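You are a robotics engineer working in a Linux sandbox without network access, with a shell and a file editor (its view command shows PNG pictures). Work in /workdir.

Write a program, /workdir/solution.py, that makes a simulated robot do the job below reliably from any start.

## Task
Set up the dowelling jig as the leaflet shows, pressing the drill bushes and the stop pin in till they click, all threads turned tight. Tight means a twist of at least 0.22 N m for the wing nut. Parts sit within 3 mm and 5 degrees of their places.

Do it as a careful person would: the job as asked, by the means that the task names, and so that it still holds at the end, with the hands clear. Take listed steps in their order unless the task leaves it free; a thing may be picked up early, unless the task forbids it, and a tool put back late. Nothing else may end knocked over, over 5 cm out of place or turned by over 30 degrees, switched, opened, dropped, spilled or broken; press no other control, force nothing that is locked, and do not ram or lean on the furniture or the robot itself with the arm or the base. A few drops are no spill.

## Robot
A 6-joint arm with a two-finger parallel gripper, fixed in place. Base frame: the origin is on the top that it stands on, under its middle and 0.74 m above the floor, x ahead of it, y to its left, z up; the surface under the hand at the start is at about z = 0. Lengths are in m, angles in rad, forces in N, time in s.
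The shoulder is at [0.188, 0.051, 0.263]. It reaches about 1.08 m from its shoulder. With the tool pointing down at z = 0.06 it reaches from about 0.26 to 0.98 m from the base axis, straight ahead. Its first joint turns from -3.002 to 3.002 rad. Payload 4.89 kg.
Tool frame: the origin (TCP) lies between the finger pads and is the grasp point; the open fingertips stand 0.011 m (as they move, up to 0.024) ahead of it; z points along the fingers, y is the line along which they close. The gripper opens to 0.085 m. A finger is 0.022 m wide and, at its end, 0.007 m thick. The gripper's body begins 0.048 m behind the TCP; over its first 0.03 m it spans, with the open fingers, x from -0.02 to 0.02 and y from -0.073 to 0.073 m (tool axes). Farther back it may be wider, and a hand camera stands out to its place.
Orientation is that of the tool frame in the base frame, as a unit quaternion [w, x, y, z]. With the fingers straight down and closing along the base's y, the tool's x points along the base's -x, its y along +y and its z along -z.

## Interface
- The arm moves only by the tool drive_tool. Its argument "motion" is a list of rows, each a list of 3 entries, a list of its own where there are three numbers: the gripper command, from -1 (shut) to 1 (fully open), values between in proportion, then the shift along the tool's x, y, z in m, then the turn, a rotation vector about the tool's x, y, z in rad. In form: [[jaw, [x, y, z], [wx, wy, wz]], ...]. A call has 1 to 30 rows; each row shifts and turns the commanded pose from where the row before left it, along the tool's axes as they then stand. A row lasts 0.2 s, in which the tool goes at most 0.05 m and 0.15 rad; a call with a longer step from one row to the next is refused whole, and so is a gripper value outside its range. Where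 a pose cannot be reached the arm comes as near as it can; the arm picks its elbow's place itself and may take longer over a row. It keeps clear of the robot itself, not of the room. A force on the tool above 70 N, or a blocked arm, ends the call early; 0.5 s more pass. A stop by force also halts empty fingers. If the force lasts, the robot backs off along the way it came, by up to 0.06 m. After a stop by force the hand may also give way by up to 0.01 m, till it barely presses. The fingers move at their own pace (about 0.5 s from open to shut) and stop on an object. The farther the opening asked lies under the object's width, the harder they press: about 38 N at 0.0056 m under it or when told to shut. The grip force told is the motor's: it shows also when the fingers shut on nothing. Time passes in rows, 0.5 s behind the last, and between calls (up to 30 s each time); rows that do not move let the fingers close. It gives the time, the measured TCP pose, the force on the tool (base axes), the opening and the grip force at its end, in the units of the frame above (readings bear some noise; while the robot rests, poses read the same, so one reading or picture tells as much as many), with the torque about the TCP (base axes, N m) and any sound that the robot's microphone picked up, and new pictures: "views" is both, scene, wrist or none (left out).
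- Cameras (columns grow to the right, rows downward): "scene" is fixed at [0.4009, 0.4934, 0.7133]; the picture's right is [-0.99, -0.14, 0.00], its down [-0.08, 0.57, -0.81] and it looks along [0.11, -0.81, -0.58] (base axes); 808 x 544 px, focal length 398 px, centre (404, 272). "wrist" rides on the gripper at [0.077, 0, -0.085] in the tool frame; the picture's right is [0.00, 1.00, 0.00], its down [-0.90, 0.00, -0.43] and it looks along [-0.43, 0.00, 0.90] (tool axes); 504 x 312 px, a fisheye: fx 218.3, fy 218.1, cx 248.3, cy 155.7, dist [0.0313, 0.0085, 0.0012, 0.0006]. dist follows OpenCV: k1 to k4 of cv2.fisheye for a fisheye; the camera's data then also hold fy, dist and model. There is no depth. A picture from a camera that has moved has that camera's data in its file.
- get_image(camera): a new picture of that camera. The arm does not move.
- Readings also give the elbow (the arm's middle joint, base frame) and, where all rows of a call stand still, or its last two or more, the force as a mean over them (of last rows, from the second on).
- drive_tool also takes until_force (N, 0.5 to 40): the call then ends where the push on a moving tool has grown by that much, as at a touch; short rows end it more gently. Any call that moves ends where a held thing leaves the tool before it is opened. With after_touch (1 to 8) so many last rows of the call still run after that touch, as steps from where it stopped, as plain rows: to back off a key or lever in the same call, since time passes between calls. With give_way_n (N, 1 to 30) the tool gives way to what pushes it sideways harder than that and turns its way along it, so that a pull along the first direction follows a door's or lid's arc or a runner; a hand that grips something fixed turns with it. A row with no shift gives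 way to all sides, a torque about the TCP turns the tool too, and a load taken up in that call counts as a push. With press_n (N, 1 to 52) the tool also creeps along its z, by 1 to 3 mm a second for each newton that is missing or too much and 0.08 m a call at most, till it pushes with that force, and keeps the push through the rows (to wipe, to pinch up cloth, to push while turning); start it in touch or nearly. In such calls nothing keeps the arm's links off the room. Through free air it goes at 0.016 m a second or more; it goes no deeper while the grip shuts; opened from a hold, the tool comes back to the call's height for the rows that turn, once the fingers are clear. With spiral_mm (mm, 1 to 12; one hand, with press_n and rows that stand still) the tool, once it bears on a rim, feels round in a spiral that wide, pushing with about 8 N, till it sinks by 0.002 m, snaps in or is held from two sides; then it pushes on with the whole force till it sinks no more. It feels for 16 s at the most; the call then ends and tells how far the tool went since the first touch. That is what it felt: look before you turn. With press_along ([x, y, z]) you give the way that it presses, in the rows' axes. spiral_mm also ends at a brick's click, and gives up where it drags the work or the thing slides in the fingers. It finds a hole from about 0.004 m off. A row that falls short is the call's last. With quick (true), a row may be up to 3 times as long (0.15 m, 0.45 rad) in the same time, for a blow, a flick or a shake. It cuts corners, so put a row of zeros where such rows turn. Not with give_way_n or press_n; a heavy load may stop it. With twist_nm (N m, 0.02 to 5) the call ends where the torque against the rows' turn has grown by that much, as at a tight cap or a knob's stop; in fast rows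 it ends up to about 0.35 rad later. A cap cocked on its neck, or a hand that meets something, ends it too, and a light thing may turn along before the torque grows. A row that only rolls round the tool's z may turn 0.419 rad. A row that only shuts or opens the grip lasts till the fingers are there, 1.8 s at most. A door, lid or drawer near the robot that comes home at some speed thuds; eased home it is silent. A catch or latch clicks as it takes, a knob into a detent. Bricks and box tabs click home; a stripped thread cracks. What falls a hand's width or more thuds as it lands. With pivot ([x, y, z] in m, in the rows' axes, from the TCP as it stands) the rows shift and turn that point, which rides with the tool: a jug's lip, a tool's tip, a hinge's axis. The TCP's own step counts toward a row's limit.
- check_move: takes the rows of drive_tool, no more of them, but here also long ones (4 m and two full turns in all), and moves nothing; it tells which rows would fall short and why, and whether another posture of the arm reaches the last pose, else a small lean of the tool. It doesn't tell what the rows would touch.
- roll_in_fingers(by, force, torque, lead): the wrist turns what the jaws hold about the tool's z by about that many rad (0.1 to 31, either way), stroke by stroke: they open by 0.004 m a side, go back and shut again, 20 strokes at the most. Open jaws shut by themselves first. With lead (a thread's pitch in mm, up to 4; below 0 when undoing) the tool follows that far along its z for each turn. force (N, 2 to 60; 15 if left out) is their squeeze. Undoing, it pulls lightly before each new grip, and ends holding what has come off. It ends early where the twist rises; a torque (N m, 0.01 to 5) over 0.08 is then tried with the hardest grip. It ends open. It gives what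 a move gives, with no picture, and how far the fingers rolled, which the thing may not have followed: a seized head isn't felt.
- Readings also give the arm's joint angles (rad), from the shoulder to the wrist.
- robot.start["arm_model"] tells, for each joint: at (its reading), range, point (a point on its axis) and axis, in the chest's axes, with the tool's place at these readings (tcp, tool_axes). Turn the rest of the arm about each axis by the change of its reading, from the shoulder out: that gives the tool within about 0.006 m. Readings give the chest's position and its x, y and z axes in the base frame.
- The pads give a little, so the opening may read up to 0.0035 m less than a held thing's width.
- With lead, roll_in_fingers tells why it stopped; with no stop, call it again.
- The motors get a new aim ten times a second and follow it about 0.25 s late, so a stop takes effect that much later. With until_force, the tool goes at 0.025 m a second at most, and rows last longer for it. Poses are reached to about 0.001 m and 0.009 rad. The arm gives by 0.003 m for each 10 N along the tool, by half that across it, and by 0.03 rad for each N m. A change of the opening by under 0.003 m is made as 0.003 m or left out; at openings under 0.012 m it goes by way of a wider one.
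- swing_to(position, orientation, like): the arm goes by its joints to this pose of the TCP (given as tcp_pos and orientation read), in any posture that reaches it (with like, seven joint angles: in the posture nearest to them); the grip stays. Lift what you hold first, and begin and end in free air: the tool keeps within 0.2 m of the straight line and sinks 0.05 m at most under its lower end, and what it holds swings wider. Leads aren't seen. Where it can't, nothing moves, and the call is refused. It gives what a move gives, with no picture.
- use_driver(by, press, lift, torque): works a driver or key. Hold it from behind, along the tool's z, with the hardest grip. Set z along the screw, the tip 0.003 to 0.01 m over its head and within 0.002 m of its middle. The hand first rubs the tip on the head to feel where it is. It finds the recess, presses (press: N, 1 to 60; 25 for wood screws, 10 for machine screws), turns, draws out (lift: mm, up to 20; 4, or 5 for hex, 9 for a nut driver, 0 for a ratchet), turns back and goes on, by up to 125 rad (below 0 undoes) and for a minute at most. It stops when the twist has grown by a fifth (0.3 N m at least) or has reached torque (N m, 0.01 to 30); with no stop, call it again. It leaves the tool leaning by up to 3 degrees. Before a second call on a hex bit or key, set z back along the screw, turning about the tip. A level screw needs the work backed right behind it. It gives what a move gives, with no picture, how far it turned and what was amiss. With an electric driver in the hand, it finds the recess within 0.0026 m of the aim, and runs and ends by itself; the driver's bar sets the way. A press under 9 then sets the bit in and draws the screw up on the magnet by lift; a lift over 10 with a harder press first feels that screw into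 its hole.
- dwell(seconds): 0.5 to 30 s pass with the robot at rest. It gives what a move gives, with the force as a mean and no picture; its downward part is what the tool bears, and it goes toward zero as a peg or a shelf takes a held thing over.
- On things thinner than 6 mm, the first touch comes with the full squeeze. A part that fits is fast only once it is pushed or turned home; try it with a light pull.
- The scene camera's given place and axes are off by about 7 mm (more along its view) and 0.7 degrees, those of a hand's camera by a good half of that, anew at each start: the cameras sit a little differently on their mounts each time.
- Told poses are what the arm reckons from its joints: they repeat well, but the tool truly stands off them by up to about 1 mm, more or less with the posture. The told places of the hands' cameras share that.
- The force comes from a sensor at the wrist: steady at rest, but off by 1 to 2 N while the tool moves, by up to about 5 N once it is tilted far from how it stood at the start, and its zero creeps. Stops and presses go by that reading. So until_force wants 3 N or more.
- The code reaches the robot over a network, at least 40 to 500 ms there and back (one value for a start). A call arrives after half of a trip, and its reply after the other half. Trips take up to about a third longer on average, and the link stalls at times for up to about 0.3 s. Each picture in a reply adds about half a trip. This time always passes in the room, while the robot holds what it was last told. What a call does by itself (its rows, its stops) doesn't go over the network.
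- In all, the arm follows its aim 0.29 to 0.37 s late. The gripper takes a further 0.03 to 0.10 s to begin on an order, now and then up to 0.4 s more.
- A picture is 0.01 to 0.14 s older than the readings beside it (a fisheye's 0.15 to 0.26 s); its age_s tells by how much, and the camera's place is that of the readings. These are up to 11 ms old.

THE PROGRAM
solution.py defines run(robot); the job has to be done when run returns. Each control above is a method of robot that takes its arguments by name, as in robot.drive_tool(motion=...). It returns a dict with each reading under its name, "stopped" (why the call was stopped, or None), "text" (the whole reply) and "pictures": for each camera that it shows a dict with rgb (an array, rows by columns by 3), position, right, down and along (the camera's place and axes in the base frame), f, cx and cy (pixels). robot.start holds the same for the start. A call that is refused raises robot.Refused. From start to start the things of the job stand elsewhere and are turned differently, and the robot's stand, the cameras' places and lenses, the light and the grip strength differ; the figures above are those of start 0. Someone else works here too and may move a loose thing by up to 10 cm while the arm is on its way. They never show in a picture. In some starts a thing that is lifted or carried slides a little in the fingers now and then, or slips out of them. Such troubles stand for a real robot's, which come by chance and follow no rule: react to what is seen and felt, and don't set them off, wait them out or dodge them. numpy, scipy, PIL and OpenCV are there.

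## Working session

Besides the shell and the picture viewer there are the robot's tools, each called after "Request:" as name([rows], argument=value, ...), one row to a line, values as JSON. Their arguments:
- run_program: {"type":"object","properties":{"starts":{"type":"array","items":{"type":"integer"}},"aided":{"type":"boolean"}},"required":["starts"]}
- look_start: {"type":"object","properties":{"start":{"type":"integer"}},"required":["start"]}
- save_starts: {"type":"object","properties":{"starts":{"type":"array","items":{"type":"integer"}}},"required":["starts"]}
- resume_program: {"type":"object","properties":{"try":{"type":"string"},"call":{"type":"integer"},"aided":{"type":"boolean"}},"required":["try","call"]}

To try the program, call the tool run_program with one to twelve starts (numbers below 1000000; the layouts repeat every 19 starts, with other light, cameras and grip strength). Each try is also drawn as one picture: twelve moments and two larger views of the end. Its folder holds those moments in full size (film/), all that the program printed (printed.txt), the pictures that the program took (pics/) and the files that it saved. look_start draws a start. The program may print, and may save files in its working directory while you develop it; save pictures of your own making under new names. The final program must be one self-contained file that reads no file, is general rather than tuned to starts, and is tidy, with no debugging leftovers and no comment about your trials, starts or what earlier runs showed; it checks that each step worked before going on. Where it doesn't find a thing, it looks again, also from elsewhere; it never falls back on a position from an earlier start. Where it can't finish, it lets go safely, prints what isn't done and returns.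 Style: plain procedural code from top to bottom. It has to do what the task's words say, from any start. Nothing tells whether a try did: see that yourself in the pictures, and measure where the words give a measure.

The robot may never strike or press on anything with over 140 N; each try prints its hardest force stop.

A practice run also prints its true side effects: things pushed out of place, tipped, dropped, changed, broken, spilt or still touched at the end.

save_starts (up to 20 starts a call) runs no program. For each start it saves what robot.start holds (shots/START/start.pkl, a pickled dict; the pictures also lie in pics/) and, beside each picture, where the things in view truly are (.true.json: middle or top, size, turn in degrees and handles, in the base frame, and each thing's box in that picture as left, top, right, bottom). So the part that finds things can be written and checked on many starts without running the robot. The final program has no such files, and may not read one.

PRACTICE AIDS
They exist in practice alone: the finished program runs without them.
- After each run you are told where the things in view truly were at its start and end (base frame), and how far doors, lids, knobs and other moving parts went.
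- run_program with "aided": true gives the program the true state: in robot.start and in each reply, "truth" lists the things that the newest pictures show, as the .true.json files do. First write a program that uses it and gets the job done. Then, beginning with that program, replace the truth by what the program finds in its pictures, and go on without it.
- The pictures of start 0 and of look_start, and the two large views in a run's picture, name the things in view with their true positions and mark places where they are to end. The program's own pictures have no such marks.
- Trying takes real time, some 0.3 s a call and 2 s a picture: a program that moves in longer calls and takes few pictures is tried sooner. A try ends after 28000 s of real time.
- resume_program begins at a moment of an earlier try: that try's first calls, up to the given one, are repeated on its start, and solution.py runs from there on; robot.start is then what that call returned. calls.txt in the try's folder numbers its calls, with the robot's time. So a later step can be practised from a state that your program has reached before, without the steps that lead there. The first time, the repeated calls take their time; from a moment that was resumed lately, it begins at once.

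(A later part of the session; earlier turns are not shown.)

```bash
cd /workdir && ls && cat build.sh && wc -l src/* && cat src/b_arm.py src/e_move.py
```

```text
src/f_parts.py: contour matcher (search/refine/hints) works offline on all 19 layouts (tmp/t_fit.py, t_sur.py); false nuts at leaflet corners.
Build: ./build.sh dev (adds tmp/dev.py logging harness) / ./build.sh (final). src: a_model b_arm b_parts c_camera e_move d_jig f_parts g_plan h_track i_job
Nut set down lying rolls onto one wing (21 deg); disturbed nut tips to 122 deg. -> stage nuts upright. tmp/crop.py RUN n,n@x,y,z crops wrist pics (jig mm).
python3 mkres.py RUN@CALL ... [extra.py] builds a resume version (states saved at each locate)
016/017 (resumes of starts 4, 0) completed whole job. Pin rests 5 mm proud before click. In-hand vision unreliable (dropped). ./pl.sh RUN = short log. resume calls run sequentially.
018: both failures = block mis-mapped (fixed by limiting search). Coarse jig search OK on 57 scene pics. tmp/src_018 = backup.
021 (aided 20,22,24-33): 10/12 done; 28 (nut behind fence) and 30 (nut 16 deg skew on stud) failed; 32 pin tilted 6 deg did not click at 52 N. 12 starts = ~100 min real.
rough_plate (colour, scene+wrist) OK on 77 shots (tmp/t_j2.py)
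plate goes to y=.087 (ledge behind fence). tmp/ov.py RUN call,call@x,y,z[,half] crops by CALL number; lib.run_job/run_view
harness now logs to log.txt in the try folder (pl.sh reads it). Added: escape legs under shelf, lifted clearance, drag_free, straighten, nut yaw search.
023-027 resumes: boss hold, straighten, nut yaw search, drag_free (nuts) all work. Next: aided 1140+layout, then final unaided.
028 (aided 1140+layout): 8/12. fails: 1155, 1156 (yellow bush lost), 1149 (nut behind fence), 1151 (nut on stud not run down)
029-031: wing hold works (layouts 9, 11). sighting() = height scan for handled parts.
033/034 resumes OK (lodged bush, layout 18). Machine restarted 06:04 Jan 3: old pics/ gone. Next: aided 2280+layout
035 (aided 2281,2286,2290-2296): 9/9 done; 2285,2288,2289 'simulator could not run'
036/037: deliberate bar drops (tmp/x2.py; resume 035_start2296@153, 035_start2292@150) not recovered: on its side / aslant. Adding by_rings + topple. Also done: narrow routes, memory, NUT_ROLL .3
039: aslant bar recovered by by_rings. 038: upside-down bar not found (accepted). Testing topple: 036_start2296@178
040: drag does not topple a side-lying bar (slides) -> topple code removed. Next: unaided dev-build batches 5700+layout, then final build
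041 (UNAIDED dev 5700,02,03,04,05,07,08,09,11,15,17,18): 11/12; 5717 red bush lost
042: upside-down bush now laid down via tilted releases (OK). hull-based penetration guard; failed-hold penalty
043: aided drop stress test (tmp/x3.py) 7600+layout
043: ~90 forced drops, 4 unrecovered (7608, 7610, 7614 nuts; 7616 riser)
044: drag fix OK. DOUBTFUL removed. Known unfixed: nut between bar and fence, tipped nut on plate, bar on side/upside-down. Next: unaided dev 9500+layout
045 (UNAIDED dev 9501,06,10,12,13,14,16,17,08,05,18,09): 11/12; 9517 jig not found; 9510 one force stop 70 N
build.sh
mkres.py
pics
pl.sh
runs
shots
solution.py
src
start0
tmp
#!/bin/sh
cd /workdir
cat src/a_model.py src/b_arm.py src/b_parts.py src/c_camera.py src/e_move.py src/d_jig.py src/f_parts.py src/g_plan.py src/h_track.py src/i_job.py > solution.py
[ "$1" = dev ] && cat tmp/dev.py $2 >> solution.py
python3 -c "exec(compile(open('solution.py').read(),'s','exec'),{})" && wc -l solution.py
  145 src/a_model.py
  118 src/b_arm.py
  132 src/b_parts.py
   47 src/c_camera.py
  172 src/d_jig.py
  214 src/e_move.py
  168 src/f_parts.py
  112 src/g_plan.py
  163 src/h_track.py
  360 src/i_job.py
 1631 total
# ---------------------------------------------------------------- the arm's model

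SHOULDER = np.array([0.06, 0.0, 0.263])
UPPER_ARM, FOREARM, WRIST_LINK, TOOL_LENGTH, SIDE_OFFSET = 0.425, 0.392, 0.100, 0.242, 0.134
UPPER_BALLS = 8
TOOL_AT_ZERO = np.array([-X, Z, Y]).T
FULL_OPENING, PAD_HALF, PAD_LENGTH = 0.085, 0.011, 0.0375
PLINTH = box(-0.13, 0.155, -0.22, 0.135, 0, 0.103)
ROBOT_BODY = [cylinder(0.19, 0, 0.35, SHOULDER[:2], sides=12), cylinder(0.1, 0, 1.2, (-0.09, -0.18), sides=8)]


def joints_for(tool):
    """Joint angles, elbow up, for tool poses; not-a-number out of reach."""
    with np.errstate(invalid="ignore"):
        wrist = tool[..., :3, 3] - TOOL_LENGTH * tool[..., :3, 2] - SHOULDER
        radius = np.hypot(wrist[..., 0], wrist[..., 1])
        pan = np.arctan2(wrist[..., 1], wrist[..., 0]) - np.arcsin(np.minimum(SIDE_OFFSET / radius, 1))
        rest = about(Z, -pan) @ tool[..., :3, :3] @ TOOL_AT_ZERO.T
        pitch = np.arctan2(-rest[..., 0, 1], -rest[..., 2, 1])
        out = np.sqrt(radius ** 2 - SIDE_OFFSET ** 2) - WRIST_LINK * np.cos(pitch)
        up = wrist[..., 2] + WRIST_LINK * np.sin(pitch)
        elbow = np.arccos((out ** 2 + up ** 2 - UPPER_ARM ** 2 - FOREARM ** 2) / (2 * UPPER_ARM * FOREARM))
        lift = np.arctan2(out, up) - np.arctan2(FOREARM * np.sin(elbow), UPPER_ARM + FOREARM * np.cos(elbow))
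        return np.stack([pan, lift, elbow, lift + elbow - pitch, np.arccos(np.clip(rest[..., 1, 1], -1, 1)),
                         np.arctan2(-rest[..., 1, 0], rest[..., 1, 2])], -1)


def tool_axes(joints):
    pan, lift, elbow, bend, swing, roll = np.moveaxis(joints, -1, 0)
    return about(Z, pan) @ about(Y, lift + elbow - bend) @ about(X, -swing) @ about(Y, roll) @ TOOL_AT_ZERO


def joint_room(job, joints):
    """How far the joints stay from their ends, from a stretched elbow and from a folded wrist."""
    room = np.minimum(joints - job.limits[:, 0], job.limits[:, 1] - joints).min(-1)
    room = np.minimum(room, np.minimum(joints[..., 2] - 0.2, np.sin(joints[..., 4]) - 0.35))
    return np.nan_to_num(room - 0.06, nan=-1.0)


def tip_reach(opening):
    """How far the fingertips stand ahead of the TCP."""
    return np.interp(opening, [0, 0.025, 0.04, 0.06, 0.085], [0.0238, 0.0237, 0.0223, 0.0188, 0.0107])


def hand_solids(opening):
    """What the fingers hide from the wrist camera, in the tool frame."""
    tip, inner = tip_reach(opening), opening / 2
    solids = [cylinder(0.076, -0.14, -0.066, sides=12)]
    for pose in (np.eye(4), frame(axes=about(Z, np.pi))):
        link = [(inner + 0.001, tip - 0.036), (0.004, -0.08), (0.04, -0.11), (0.072, -0.085), (0.072, -0.05),
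                (inner + 0.034, tip - 0.043), (inner + 0.01, tip - 0.026)]
        solids += [moved(box(-PAD_HALF, PAD_HALF, inner, inner + 0.0075, tip - PAD_LENGTH, tip), pose),
                   prism(cv2.convexHull(np.float32(link))[:, 0], -0.016, 0.016, pose @ SIDEWAYS)]
    return solids


def hand_balls(opening):
    """Balls (x, y, z, radius) that fill the hand and its camera, in the tool frame."""
    tip, inner = tip_reach(opening), opening / 2
    finger = [(x, inner + y, tip, 0) for x in (-PAD_HALF, 0, PAD_HALF) for y in (0, 0.007)]
    finger += [(x, inner + 0.0037, tip - back, 0.0038) for x in (-0.0075, 0, 0.0075)
               for back in (0.004, 0.011, 0.018, 0.025)]
    finger += [(x, inner + y, tip - back, radius) for x in (-0.007, 0.007)
               for y, back, radius in ((0.008, 0.034, 0.007), (0.016, 0.042, 0.009), (0.023, 0.052, 0.010))]
    finger += [(0, inner + 0.01, tip - 0.06, 0.019), (0, 0.052, -0.068, 0.02)]
    body = [(0, 0, -0.075, 0.027), (0, 0, -0.1, 0.042), (0, 0, -0.135, 0.044), (0, 0, -0.17, 0.046),
            (0.081, 0, -0.094, 0.027), (0.055, 0, -0.11, 0.016),
            (-0.034, 0, -0.095, 0.027), (-0.034, 0, -0.125, 0.027)]
    return np.array(finger + [(x, -y, z, r) for x, y, z, r in finger] + body)


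def arm_balls(tool, joints):
    """Centres and radii of balls along the arm: the wrist's, the forearm's and last the upper arm's."""
    pan, lift, elbow = joints[..., 0], joints[..., 1], joints[..., 2]
    ahead = np.stack([np.cos(pan), np.sin(pan), 0 * pan], -1)
    side = np.cross(Z, ahead)
    upper = UPPER_ARM * (ahead * np.sin(lift)[..., None] + Z * np.cos(lift)[..., None])
    fore = FOREARM * (ahead * np.sin(lift + elbow)[..., None] + Z * np.cos(lift + elbow)[..., None])
    inner = SHOULDER + upper + fore
    last = tool[..., :3, 3] - TOOL_LENGTH * tool[..., :3, 2]
    middle = inner + SIDE_OFFSET * side
    balls = [(last + 0.04 * tool[..., :3, 2], 0.046), (last - 0.02 * tool[..., :3, 2], 0.05), (last, 0.055),
             (middle - 0.25 * (last - middle), 0.05), (middle, 0.055), ((inner + middle) / 2, 0.048), (inner, 0.058)]
    balls += [(SHOULDER + upper + k * fore, 0.055) for k in (0, 0.2, 0.4, 0.6, 0.8)]
    balls += [(SHOULDER + 0.138 * side + k * upper, 0.055) for k in np.linspace(0, 1, UPPER_BALLS)]
    return np.stack([centre for centre, _ in balls], -2), np.array([radius for _, radius in balls])


def clearance(job, tools, opening, solids, load=np.zeros((0, 3))):
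    """Room left round the robot and its load (points) at each tool pose; below zero where it touches or cannot go.

    The fingertips may come close to the bench; the hand and the arm, known less exactly, count with a margin.
    """
    joints = joints_for(tools)
    room = joint_room(job, joints)
    able = room > 0
    if not able.any():
        return room
    balls = np.vstack([np.c_[load, np.zeros(len(load))], hand_balls(opening)])
    arm, arm_radii = arm_balls(tools[able], joints[able])
    centres = np.concatenate([apply(tools[able], balls[:, :3]), arm], 1)
    radii = np.r_[balls[:, 3], arm_radii]
    radii = radii + np.where(radii > 0.025, 0.006, 0)
    gaps = np.where((centres[..., 2] - radii)[:, len(load):].min(1) < 0.0012, -1.0, 0.05)
    for solid in solids:
        near = ((centres + radii[:, None] > solid.corners.min(0) - 0.02)
                & (centres - radii[:, None] < solid.corners.max(0) + 0.02)).all(-1)
        near[:, -UPPER_BALLS:] &= solid.corners[:, 2].max() > 0.3
        rows, columns = np.nonzero(near)
        np.minimum.at(gaps, rows, gap_to(solid, centres[near]) - radii[columns])
    for solid in ROBOT_BODY:
        gaps = np.minimum(gaps, (gap_to(solid, centres[:, :-UPPER_BALLS]) - radii[:-UPPER_BALLS]).min(1))
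    outer = np.r_[np.nonzero(balls[:, 3] > 0.019)[0], len(balls) + np.arange(5)]
    apart = np.linalg.norm(centres[:, outer, None] - arm[:, None, -UPPER_BALLS:], axis=-1) - radii[outer, None]
    room[able] = np.minimum(gaps, apart.min((1, 2)) - 0.075)
    return room


# ---------------------------------------------------------------- moving

ROUTE_HEIGHTS = (0, 0.09, 0.13, 0.17, 0.22, 0.28, 0.34)


def note(job, reply):
    """Take over the readings of a reply. A part that has left the hand is taken to be where the hand lost it."""
    w, x, y, z = reply["orientation"]
    job.reply = reply
    job.tool = frame(reply["tcp_pos"], Rotation.from_quat([x, y, z, w]).as_matrix())
    if job.held and (reply["width"] < 0.005 or "left the tool" in (reply["stopped"] or "")):
        job.held.pose, job.held = job.tool @ job.held.in_hand, None
    job.clicked |= any(line.startswith("heard") and "snap" in line for line in reply["text"].splitlines())
    return reply


def settle(job, pose):
    """Name the pose outright, so that the arm's aim and the program's agree again."""
    x, y, z, w = Rotation.from_matrix(pose[:3, :3]).as_quat().tolist()
    try:
        note(job, job.robot.swing_to(position=pose[:3, 3].tolist(), orientation=[w, x, y, z],
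                                     like=job.reply["joint angles"]))
        job.aim = pose
    except job.robot.Refused:
        job.aim = job.tool


def rows_through(job, start, poses):
    jaw = float(np.clip(2 * job.opening / FULL_OPENING - 1, -1, 1))
    rows = []
    for before, after in zip([start] + list(poses), poses):
        step = inverse(before) @ after
        rows.append([jaw, step[:3, 3].tolist(), Rotation.from_matrix(step[:3, :3]).as_rotvec().tolist()])
    return rows


def drive(job, poses, **limits):
    """Go through the poses, one a row. False if the arm stopped or fell short on the way."""
    for start in range(0, len(poses), 30):
        batch = poses[start:start + 30]
        try:
            reply = note(job, job.robot.drive_tool(motion=rows_through(job, job.aim, batch), **limits))
        except job.robot.Refused:
            return False
        if "out of reach" in reply["text"]:
            settle(job, job.tool)
            return False
        job.aim = job.tool if reply["stopped"] or "press_n" in limits else batch[-1]
        if reply["stopped"]:
            return False
    return True


def line(start, end, step=0.04, swing=0.13):
    """Poses on the straight way from start to end, the start left out."""
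    spin = Rotation.from_matrix(start[:3, :3].T @ end[:3, :3]).as_rotvec()
    shift = end[:3, 3] - start[:3, 3]
    count = int(max(np.linalg.norm(shift) / step, np.linalg.norm(spin) / swing)) + 1
    share = np.arange(1, count + 1)[:, None] / count
    return frame(start[:3, 3] + share * shift, start[:3, :3] @ turn(share * spin))


def slide(job, pose, step=0.04, **limits):
    return drive(job, line(job.aim, pose, step), **limits)


def rest(job, rows=2, **limits):
    return drive(job, [job.aim] * rows, **limits)


def set_fingers(job, opening):
    """Open or shut the fingers; gives the width that they reached."""
    job.opening = opening
    rest(job, 2)
    return job.reply["width"]


def arc(start, end, step):
    """Poses round the robot's base from start to end, with the wrist turning the way that its joints allow."""
    joints = joints_for(np.array([start, end]))
    if np.isnan(joints).any():
        return None
    ends = np.array([start[:3, 3], end[:3, 3]]) - SHOULDER * (1, 1, 0)
    polar = np.c_[np.hypot(ends[:, 0], ends[:, 1]), np.arctan2(ends[:, 1], ends[:, 0]), ends[:, 2]]
    change, travel = joints[1] - joints[0], polar[1] - polar[0]
    spin = abs(change[0]) + abs(change[1] + change[2] - change[3]) + abs(change[4]) + abs(change[5])
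    count = int(max(np.linalg.norm(travel * (1, polar[:, 0].max(), 1)) / step, spin / 0.14)) + 1
    share = np.arange(1, count + 1)[:, None] / count
    radius, bearing, height = (polar[0] + share * travel).T
    places = np.c_[radius * np.cos(bearing) + SHOULDER[0], radius * np.sin(bearing), height]
    return frame(places, tool_axes(joints[0] + share * change))


def raised(pose, height):
    return shifted(pose, Z * max(height - pose[2, 3], 0))


def straight_legs(stops, step):
    return [line(a, b, step) for a, b in zip(stops, stops[1:]) if np.linalg.norm(a[:3, 3] - b[:3, 3]) > 0.001]


def routes(job, goal):
    """Ways to the goal as lists of legs, the plainest first.

    They go low, then higher, then by the open space before the jig, and last out of and into the space under the
    shelf on the level. A load is carried gently.
    """
    step = 0.012 if job.held else 0.04
    middle, outward = spot(job.jig, (0, -0.08, 0)), -0.12 * job.jig[:3, 1]
    middle = frame(middle, about(Z, np.arctan2(middle[1], middle[0])) @ DOWN)
    for leave, enter, detour, height, rising in product((0, 1), (0, 1), (False, True), ROUTE_HEIGHTS, (True, False)):
        start, end = shifted(job.aim, leave * outward), shifted(goal, enter * outward)
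        stops = [raised(start, height * rising), raised(end, height * rising)]
        if detour:
            stops.insert(1, raised(middle, max(height, 0.15)))
        arcs = [arc(a, b, step) for a, b in zip(stops, stops[1:])]
        if (rising or detour) and all(leg is not None for leg in arcs):
            yield straight_legs([job.aim, start, stops[0]], step) + arcs + straight_legs([stops[-1], end, goal], step)


def within_reach(job, poses):
    """Whether the robot itself says that it can go through the poses."""
    coarse = poses[::-1][::len(poses) // 30 + 1][::-1]
    try:
        return "would fall short" not in job.robot.check_move(motion=rows_through(job, job.aim, coarse))["text"]
    except job.robot.Refused:
        return False


def clear_routes(job, goal):
    """The routes that have ample room, as they come, and after them the narrow ones, the roomiest first."""
    solids, opening, narrow = obstacles(job), job.reply["width"], []
    load = apply(job.held.in_hand, job.held.kind.hull) if job.held else np.zeros((0, 3))
    ends = clearance(job, np.array([job.aim, goal]), opening, solids, load)
    if ends[1] < 0:
        return
    for legs in routes(job, goal):
        poses = np.concatenate(legs)
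        between = frame((poses[1:, :3, 3] + poses[:-1, :3, 3]) / 2, poses[1:, :3, :3])
        room = clearance(job, np.concatenate([poses, between]), opening, solids, load).min()
        if room >= min(0.012, ends.min() - 0.002):
            yield legs
        elif room > 0.003:
            narrow.append((room, legs))
    for _, legs in sorted(narrow, key=first, reverse=True):
        yield legs


def travel(job, goal):
    """Go to the goal through free air. False if there is no clear way or the arm did not get there."""
    for legs in islice(clear_routes(job, goal), 4):
        if within_reach(job, np.concatenate(legs)):
            arrived = all(drive(job, leg) for leg in legs)
            if arrived:
                settle(job, goal)
            return arrived
    return False


def snap(job):
    """A wrist picture, taken at rest, with what the fingers hide masked out."""
    rest(job, 1)
    view = view_of(job.robot.get_image(camera="wrist")["pictures"]["wrist"])
    view.tool = view.told @ inverse(job.camera_told)
    view.opening = job.reply["width"]
    return corrected(job, view)


def corrected(job, view):
    view.pose = view.told @ job.camera_error
    view.hand = [moved(solid, view.tool) for solid in hand_solids(view.opening)]
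    rows, columns = np.indices(view.lit.shape)
    lit = (np.hypot(columns - view.centre[0], rows - view.centre[1]) < 1.08 * view.focal[0]).astype(np.uint8)
    for solid in view.hand:
        cv2.fillConvexPoly(lit, cv2.convexHull(np.int32(project(view, solid.corners))), 0)
    view.lit = cv2.erode(lit, np.ones((9, 9), np.uint8)).astype(np.float32)
    return view


def look(job, target, distance, side=Z, heading=None, unlike=()):
    """Photograph a point from about that distance and side, and from other sides than the views in `unlike`."""
    camera = job.camera_told @ job.camera_error
    leans = np.array([0 * X] + [lean * np.array([np.cos(a), np.sin(a), 0]) for lean in (0.2, 0.4, 0.6, 0.8, 1.0)
                                for a in np.arange(12) * np.pi / 6])
    headings = np.arange(12) * np.pi / 6
    upright = about(Z, headings) @ DOWN @ about(Y, 0.22)
    axes = (turn(leans)[:, None] @ upright).reshape(-1, 3, 3)
    sides = np.repeat(turn(leans) @ Z, len(headings), 0)
    solids = obstacles(job)
    for scale in (1.0, 1.25, 0.8, 1.6):
        eyes = target + sides * distance * scale
        tools = frame(eyes - axes @ camera[:3, 3], axes)
        cost = 2 * np.linalg.norm(sides - unit(np.asarray(side, float)), axis=1) + 0.7 * (1 + axes[:, 2, 2])
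        if heading is None:
            cost += 0.12 * np.abs(joints_for(tools) - joints_for(job.aim)).sum(1)
        else:
            cost += 1 - np.cos(np.tile(headings, len(leans)) - heading)
        for view in unlike:
            cost += 6 * np.maximum(0.5 - np.linalg.norm(sides - unit(view.pose[:3, 3] - target), axis=1), 0)
        cost[clearance(job, tools, job.reply["width"], solids) < 0.012] = np.nan
        tries = 0
        for index in np.argsort(cost)[:np.isfinite(cost).sum()]:
            if hidden(eyes[index], target, job.fixed).any():
                continue
            if travel(job, tools[index]):
                return snap(job)
            if job.reply["stopped"]:
                return None
            tries += 1
            if tries == 4:
                break
    return None
```

```bash
cd /workdir && cat src/a_model.py src/d_jig.py && tail -60 solution.py
```

```text
"""Set up the dowelling jig: risers, guide bar, wing nuts, drill bushes, stop pin.

Poses are 4 x 4 matrices in the robot's base frame; lengths are in metres.
A part's own frame has its origin at the middle of its foot and z along its axis.
The jig's frame lies on the bench amid the plate's four screws, with y toward the fence.
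"""
from itertools import islice, product
from types import SimpleNamespace

import cv2
import numpy as np
from scipy.optimize import least_squares
from scipy.spatial.transform import Rotation

X, Y, Z = np.eye(3)
DOWN = np.diag([-1.0, 1.0, -1.0])
BENCH, WOOD, WALNUT, PAPER = (90, 65, 45), (165, 125, 85), (105, 70, 50), (200, 190, 180)
STEEL, BLACK, BORE = (175, 165, 150), (50, 45, 40), (8, 5, 3)
RED, YELLOW, BLUE = (165, 55, 42), (195, 155, 42), (70, 95, 140)


# ---------------------------------------------------------------- frames and solids

def frame(origin=(0, 0, 0), axes=np.eye(3)):
    """A pose, or a stack of poses, from origins and axes."""
    origin, axes = np.asarray(origin, float), np.asarray(axes, float)
    pose = np.zeros(np.broadcast_shapes(origin.shape[:-1], axes.shape[:-2]) + (4, 4))
    pose[..., :3, :3], pose[..., :3, 3], pose[..., 3, 3] = axes, origin, 1
    return pose


def turn(vector):
    """Rotation matrices from rotation vectors."""
    vector = np.asarray(vector, float)
    return Rotation.from_rotvec(vector.reshape(-1, 3)).as_matrix().reshape(vector.shape + (3,))


def about(axis, angle):
    return turn(np.asarray(angle, float)[..., None] * axis)


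def inverse(pose):
    return np.linalg.inv(pose)


def apply(pose, points):
    return np.asarray(points, float) @ np.swapaxes(pose[..., :3, :3], -1, -2) + pose[..., None, :3, 3]


def spot(pose, point):
    return pose[..., :3, :3] @ np.asarray(point, float) + pose[..., :3, 3]


def shifted(pose, shift):
    return frame(shift) @ pose


def first(entry):
    return entry[0]


def unit(vector):
    return vector / (np.linalg.norm(vector, axis=-1, keepdims=True) + 1e-12)


def angle_between(a, b):
    return Rotation.from_matrix(a[:3, :3].T @ b[:3, :3]).magnitude()


def yaw_of(pose):
    return np.arctan2(pose[..., 1, 0], pose[..., 0, 0])


def prism(outline, low, high, pose=np.eye(4), colour=BLACK):
    """A convex solid: an anticlockwise outline drawn out along z. Its faces are (normal, offset)."""
    outline = np.asarray(outline, float)
    side = unit(np.roll(outline, -1, 0) - outline)
    normals = np.vstack([np.c_[side[:, 1], -side[:, 0], np.zeros(len(side))], -Z, Z])
    offsets = np.r_[(normals[:-2, :2] * outline).sum(1), -low, high]
    corners = np.vstack([np.c_[outline, np.full(len(outline), z)] for z in (low, high)])
    return moved(SimpleNamespace(corners=corners, normals=normals, offsets=offsets, colour=colour), pose)


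def moved(solid, pose):
    normals = solid.normals @ pose[:3, :3].T
    return SimpleNamespace(corners=apply(pose, solid.corners), normals=normals,
                           offsets=solid.offsets + normals @ pose[:3, 3], colour=solid.colour)


def shrunk(solid, by):
    return SimpleNamespace(**{**vars(solid), "offsets": solid.offsets - by})


def box(x0, x1, y0, y1, low, high, colour=BLACK):
    return prism([(x0, y0), (x1, y0), (x1, y1), (x0, y1)], low, high, colour=colour)


def cylinder(diameter, low, high, at=(0, 0), colour=BLACK, sides=24):
    angles = np.arange(sides) * 2 * np.pi / sides
    return prism(np.c_[np.cos(angles), np.sin(angles)] * diameter / 2 + at, low, high, colour=colour)


def gap_to(solid, points):
    """Distance of points from a solid: exact before its faces, on the short side at its edges."""
    return (points @ solid.normals.T - solid.offsets).max(-1)


def first_hit(eye, points, solids):
    """Where rays from the eye through points first meet a solid: its number or -1, the share of the way, the normal."""
    rays = points - eye
    number, share, normal = np.full(len(rays), -1), np.full(len(rays), np.inf), np.tile(Z, (len(rays), 1))
    for index, solid in enumerate(solids):
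        rate = rays @ solid.normals.T
        cross = (solid.offsets - solid.normals @ eye) / np.where(np.abs(rate) < 1e-12, 1e-12, rate)
        entering = np.where(rate < 0, cross, 0)
        enter = entering.max(1)
        hit = (enter > 0) & (enter < share) & (enter < np.where(rate >= 0, cross, np.inf).min(1))
        number[hit], share[hit], normal[hit] = index, enter[hit], solid.normals[entering[hit].argmax(1)]
    return number, share, normal


def hidden(eye, points, solids):
    return first_hit(eye, np.reshape(points, (-1, 3)), solids)[1] < 0.995


# ---------------------------------------------------------------- the things of the job

PLATE_TOP, FENCE_TOP, BLOCK_TOP, STUD_TOP = 0.018, 0.038, 0.024, 0.078
RISER_TOP, BAR_TOP = 0.042, 0.064
STUD_X, STUD_Y, BUSH_X = 0.110, 0.024, 0.048
THREAD_LEAD = 0.00125
TIGHT = 0.36  # N m: the 0.22 asked for, with a margin for the sensor
PIN_HOLE = (-0.060, -0.033)
PLATE_MARKS = [(x, y, 0.003) for x in (-0.145, 0.145) for y in (-0.048, 0.048)] + [PIN_HOLE + (0.011,)]
PLATE = box(-0.16, 0.16, -0.063, 0.087, 0, PLATE_TOP, WOOD)
PLATE_FACE = box(-0.16, 0.16, -0.0625, 0.0625, 0, PLATE_TOP)
FENCE = box(-0.16, 0.16, 0.0625, 0.081, 0, FENCE_TOP, WOOD)
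STUDS = [cylinder(0.008, PLATE_TOP, STUD_TOP, (x, STUD_Y), STEEL, 8) for x in (-STUD_X, STUD_X)]
BLOCK = box(-0.055, 0.055, -0.055, 0.055, 0, BLOCK_TOP, WOOD)
SIDEWAYS = frame(axes=np.array([Y, Z, X]).T)
LEAFLET_WIDTH, LEAFLET_LEAN, LEAFLET_TOP, LEAFLET_DEPTH = 0.42, 0.134, 0.265, 0.193
LEAFLET = prism([(0, 0), (LEAFLET_DEPTH, 0), (LEAFLET_LEAN, LEAFLET_TOP)],
                -LEAFLET_WIDTH / 2, LEAFLET_WIDTH / 2, SIDEWAYS, PAPER)


# ---------------------------------------------------------------- finding the fixed things

PALE_WOOD = (0.39, -0.21, -0.06)
CALIBRATION_VIEWS = [(0, (0, -0.1, 1), 0.24), (np.pi / 2, (0, -0.6, 1), 0.2), (np.pi / 2, (0.3, -0.1, 1), 0.2),
                     (np.pi, (0, -0.1, 1), 0.24), (-np.pi / 2, (0, -0.4, 1), 0.2), (-np.pi / 2, (-0.4, -0.2, 1), 0.2)]


def likeness(tones, due, spread):
    return np.exp(-np.sum(((tones - due) / spread) ** 2, -1))


def rough_plate(views):
    """The plate's pose, but for a half turn: the patch of its pale wood that has bare bench all round it."""
    step = 0.008
    points = grid(frame((0, 0, PLATE_TOP)), 1.1, 1.1, step)
    layers = 0
    for view in views:
        tones, bench = sample(view.tone, project(view, points)), tone(BENCH)
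        for sigma in (40, 10):
            bare = likeness(tones, bench, (0.2, 0.12, 0.1))
            bench = blur(tones * (bare[..., None] + 1e-6), sigma) / blur(bare + 1e-6, sigma)[..., None]
        layers = layers + np.dstack([likeness(blur(tones, 0.7), bench + PALE_WOOD, (0.17, 0.12, 0.09)), bare])
    found = []
    for yaw in np.radians(np.arange(0, 180, 4)):
        gap = gap_to(PLATE_FACE, grid(frame(Z * PLATE_TOP / 2, about(Z, -yaw)), 32 * step, 32 * step, step))
        inside, rim, around = (cv2.filter2D(layers, -1, zone / zone.sum())
                               for zone in (gap < 0, (gap > 0) & (gap < 0.03), (gap > 0) & (gap < 0.08)))
        match = (inside - rim)[..., 0] * around[..., 1] * (np.linalg.norm(points, axis=-1) < 0.9)
        found.append((match.max(), frame(points.reshape(-1, 3)[match.argmax()] * (1, 1, 0), about(Z, yaw))))
    return max(found, key=first)[1]


def bright_patch(view, centre, span, step, solid, yaws):
    """Best match and pose, within `span` of a centre, of a solid's top face, which is lighter than the bench."""
    top = solid.corners[:, 2].max()
    reach = step * np.ceil((np.linalg.norm(solid.corners[:, :2], axis=1).max() + 0.035) / step)
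    points = grid(frame((centre[0], centre[1], top)), span + reach, span + reach, step)
    allowed = np.abs(points[..., :2] - centre[:2]).max(-1) < span
    pixels = project(view, points)
    seen = sample(view.lit, pixels) > 0.99
    light = sample(view.log[..., 1], pixels)
    light[~seen] = np.median(light[seen]) if seen.any() else 0
    found = []
    for yaw in yaws:
        gap = gap_to(solid, grid(frame(Z * top / 2, about(Z, -yaw)), reach, reach, step))
        inside, rim = (gap < -step / 3).astype(np.float32), ((gap > step / 3) & (gap < 0.03)).astype(np.float32)
        means = [cv2.filter2D(light, -1, mask / mask.sum()) for mask in (inside, rim)]
        spreads = [cv2.filter2D(light ** 2, -1, mask / mask.sum()) - mean ** 2
                   for mask, mean in zip((inside, rim), means)]
        match = (means[0] - means[1]) / np.sqrt(np.maximum(2 * spreads[0] + spreads[1], 0) + 0.04)
        row, column = np.unravel_index(np.where(allowed, match, -np.inf).argmax(), match.shape)
        found.append((match[row, column], frame(points[row, column] * (1, 1, 0), about(Z, yaw))))
    return max(found, key=first)


def dark_mark(view, pose, x, y, radius):
    """Pixel and contrast of a round dark mark near (x, y) on the plate, or None."""
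    half = radius + 0.009
    points = grid(pose @ frame((x, y, PLATE_TOP)), half, half, 0.0004)
    pixels = project(view, points)
    if sample(view.lit, pixels).min() < 0.99:
        return None
    light = np.exp(sample(view.log[..., :2].mean(2), pixels))
    dark = 1 - light / np.percentile(light, 75)
    middle = len(points) // 2
    off = np.linalg.norm(points - points[middle, middle], axis=-1)
    centre = points.reshape(-1, 3)[np.where(off < 0.007, blur(dark, radius / 0.0008), -1).argmax()]
    for _ in range(4):
        off = np.linalg.norm(points - centre, axis=-1)
        around = np.median(dark[(off > radius + 0.002) & (off < radius + 0.004)])
        contrast = np.median(dark[off < 0.85 * radius]) - around
        if contrast < 0.15:
            return None
        weight = np.clip((dark - around) / contrast - 0.2, 0, 0.6) * (off < radius + 0.002)
        centre = (points * weight[..., None]).sum((0, 1)) / weight.sum()
    return project(view, centre), contrast


def plate_in(view, guess, span):
    """The plate's pose as one wrist picture shows it, and the pixels of its marks by number."""
    yaws = yaw_of(guess) + np.radians(np.arange(-span, span + 1, 1.0))
    _, pose = bright_patch(view, guess[:2, 3], 0.08, 0.002, PLATE_FACE, yaws)
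    readings = []
    for candidate in (pose, pose @ frame(axes=about(Z, np.pi))):
        marks = {number: dark_mark(view, candidate, *mark) for number, mark in enumerate(PLATE_MARKS)}
        marks = {number: mark for number, mark in marks.items() if mark}
        readings.append((marks[4][1] if 4 in marks else 0, candidate, {n: mark[0] for n, mark in marks.items()}))
    return max(readings, key=first)


def calibrate(job, sightings):
    """Fit the camera's seat on the hand and the jig's pose to the plate's marks. Gives the misfit in pixels."""
    marks = np.array([(x, y, PLATE_TOP) for x, y, _ in PLATE_MARKS])
    start = job.jig

    def poses(values):
        return frame(values[:3], turn(values[3:6])), start @ frame(values[6:9], about(Z, values[9]))

    def misfit(values):
        error, jig = poses(values)
        misses = [project(view, spot(jig, marks[number]), view.told @ error) - pixel
                  for view, found in sightings for number, pixel in found.items()]
        return np.r_[np.ravel(misses), values[:3] / 0.02, values[3:6] / 0.03, values[8] / 0.0005]

    result = least_squares(misfit, np.zeros(10), loss="soft_l1", f_scale=0.4, x_scale=0.01)
    job.camera_error, job.jig = poses(result.x)
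    job.jig[2, 3] = 0
    return np.median(np.abs(result.fun[:-7]))


def find_block(job, views):
    """The pose of the holed block beside the plate on which most views agree."""
    yaws = yaw_of(job.jig) + np.radians(np.arange(-16, 17, 2))
    found = [bright_patch(view, spot(job.jig, (0.27, -0.03, 0)), 0.045, 0.002, BLOCK, yaws) for view in views]
    return max(found, key=lambda entry: entry[0] + sum(
        score for score, pose in found if np.linalg.norm(pose[:3, 3] - entry[1][:3, 3]) < 0.01))[1]


def find_leaflet(job, views):
    """The leaflet's pose: the place behind the jig where its face is whiter than what borders it."""
    along = np.linspace(0.03, 0.97, 12)
    border = np.array([(u, v) for u in along for v in (0, 1)] + [(u, v) for u in (0, 1) for v in along])

    def on_face(margin):
        u, v = ((border - 0.5) * (1 + margin * np.array([2 / LEAFLET_WIDTH, 2 / 0.297])) + 0.5).T
        return np.c_[(u - 0.5) * LEAFLET_WIDTH, v * LEAFLET_LEAN, v * LEAFLET_TOP]

    best = np.array([0, 0.2, 0])
    for spans, step, margin in (((0.36, 0.16, 0.5), 0.02, 0.02), ((0.03, 0.03, 0.08), 0.005, 0.006)):
        axes = [np.arange(-span, span + 1e-6, size) for span, size in zip(spans, (step, step, 2.5 * step))]
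        tries = best + np.stack(np.meshgrid(*axes), -1).reshape(-1, 3)
        poses = job.jig @ frame(tries * (1, 1, 0), about(Z, tries[:, 2]))
        score = np.zeros(len(poses))
        for view in views:
            white = np.clip((blur(view.log[..., 2], 1) - view.log[..., 2][view.lit > 0].min()) / 4, 0, 1)
            white = np.dstack([white, view.lit])
            inner, outer = (sample(white, project(view, apply(poses, on_face(m)))) for m in (-margin, margin))
            score += (np.clip(inner[..., 0] - outer[..., 0], -0.25, 0.25) * inner[..., 1] * outer[..., 1]).sum(1)
        best = tries[score.argmax()]
    return poses[score.argmax()]


def find_jig(job):
    """Find the jig, calibrate the wrist camera on it and map what stands round it."""
    job.camera_error, job.fixed = np.eye(4), [box(-2, 2, -2, 2, 0, LEAFLET_TOP)]
    scene = view_of(job.robot.get_image(camera="scene")["pictures"]["scene"])
    job.jig = rough_plate([scene, snap(job)])
    view = look(job, spot(job.jig, Z * 0.27), 0.14)
    contrast, pose, marks = plate_in(view, job.jig, 6) if view else (0, None, {})
    if not contrast or len(marks) < 3:
        return False
    job.jig = pose
    room = [box(-1.5, 1.5, 0.41, 1, 0, 1.5), box(-1.5, 1.5, 0.28, 1, 0.42, 0.72)]
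    job.fixed = [moved(solid, pose) for solid in room + [box(-0.6, 0.6, 0.1, 1, 0, LEAFLET_TOP),
                                                         box(-1, 1, -1, 1, 0, STUD_TOP)]] + [PLINTH]
    views, sightings = [view], [(view, marks)]
    for heading, side, distance in CALIBRATION_VIEWS:
        view = look(job, spot(pose, (0, -0.01, STUD_TOP + 0.001)), distance,
                    pose[:3, :3] @ side, yaw_of(pose) + heading)
        if view:
            views.append(view)
            contrast, seen, marks = plate_in(view, pose, 3)
            if contrast and angle_between(seen, pose) < 0.2:
                sightings.append((view, marks))
    if len(sightings) < 4 or calibrate(job, sightings) > 1.0:
        return False
    job.views = [corrected(job, view) for view in views]
    job.fixed = [moved(solid, job.jig) for solid in [PLATE, FENCE] + STUDS + room]
    job.fixed += [moved(BLOCK, find_block(job, views)), moved(LEAFLET, find_leaflet(job, views)), PLINTH]
    return True


    for kind, at in steps:
        poses = jig @ frame(at) @ ANY_YAW[::24 if kind is BAR else 1]
        parts.append(SimpleNamespace(kind=kind, seat=poses[0], pose=None, in_hand=None, fitted=False, failed=[],
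                                     views=[], seats=SimpleNamespace(poses=poses, costs=np.zeros(len(poses)))))
    return parts


def fit(job, part):
    """Put the part in its place and make it fast."""
    job.clicked = False
    fasten = screw_on if part.kind is NUT else press_home if part.kind.shank else None
    for _ in range(3):
        if not place(job, part):
            return False
        if fasten is None or fasten(job, part):
            return True
    return False


def assemble(job):
    for part in job.parts:
        part.fitted = part.fitted or fit(job, part)
        if not part.fitted:
            break


def withdraw(job):
    """Put down whatever is still held, and take the open hand well clear of the work."""
    if job.held:
        lower(job, shifted(job.aim, -Z * job.aim[2, 3]), 4)
        let_go(job)
    travel(job, raised(job.aim, 0.2))
    set_fingers(job, FULL_OPENING)


def run(robot):
    job = new_job(robot)
    if not any(find_jig(job) for _ in range(3)):
        print("Nothing is done: the jig was not found.")
        return
    job.parts = parts_in_order(job.jig)
    try:
        map_parts(job)
        assemble(job)
    finally:
        withdraw(job)
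        missing = [part.kind.name for part in job.parts if not part.fitted]
        print("Not done: " + ", ".join(missing) + "." if missing else "The jig is set up.")


def run(robot):
    np.set_printoptions(precision=2, suppress=True)
    job = new_job(robot) if "wrist" in robot.start["pictures"] else None
    print(robot.start["text"][:900]); print(job.limits); print(joints_for(job.tool))
    j = np.array([-1.62, 0.24, 1.95, 2.3, 1.38, 2.06])
    goal = frame((.21564, -.55116, .22003), tool_axes(j))
    poses = arc(job.tool, goal, 0.04)
    print(joints_for(poses))
    print(robot.check_move(motion=rows_through(job, job.tool, poses))["text"])
    print(robot.check_move(motion=rows_through(job, job.tool, [job.tool] * 2))["text"])
```

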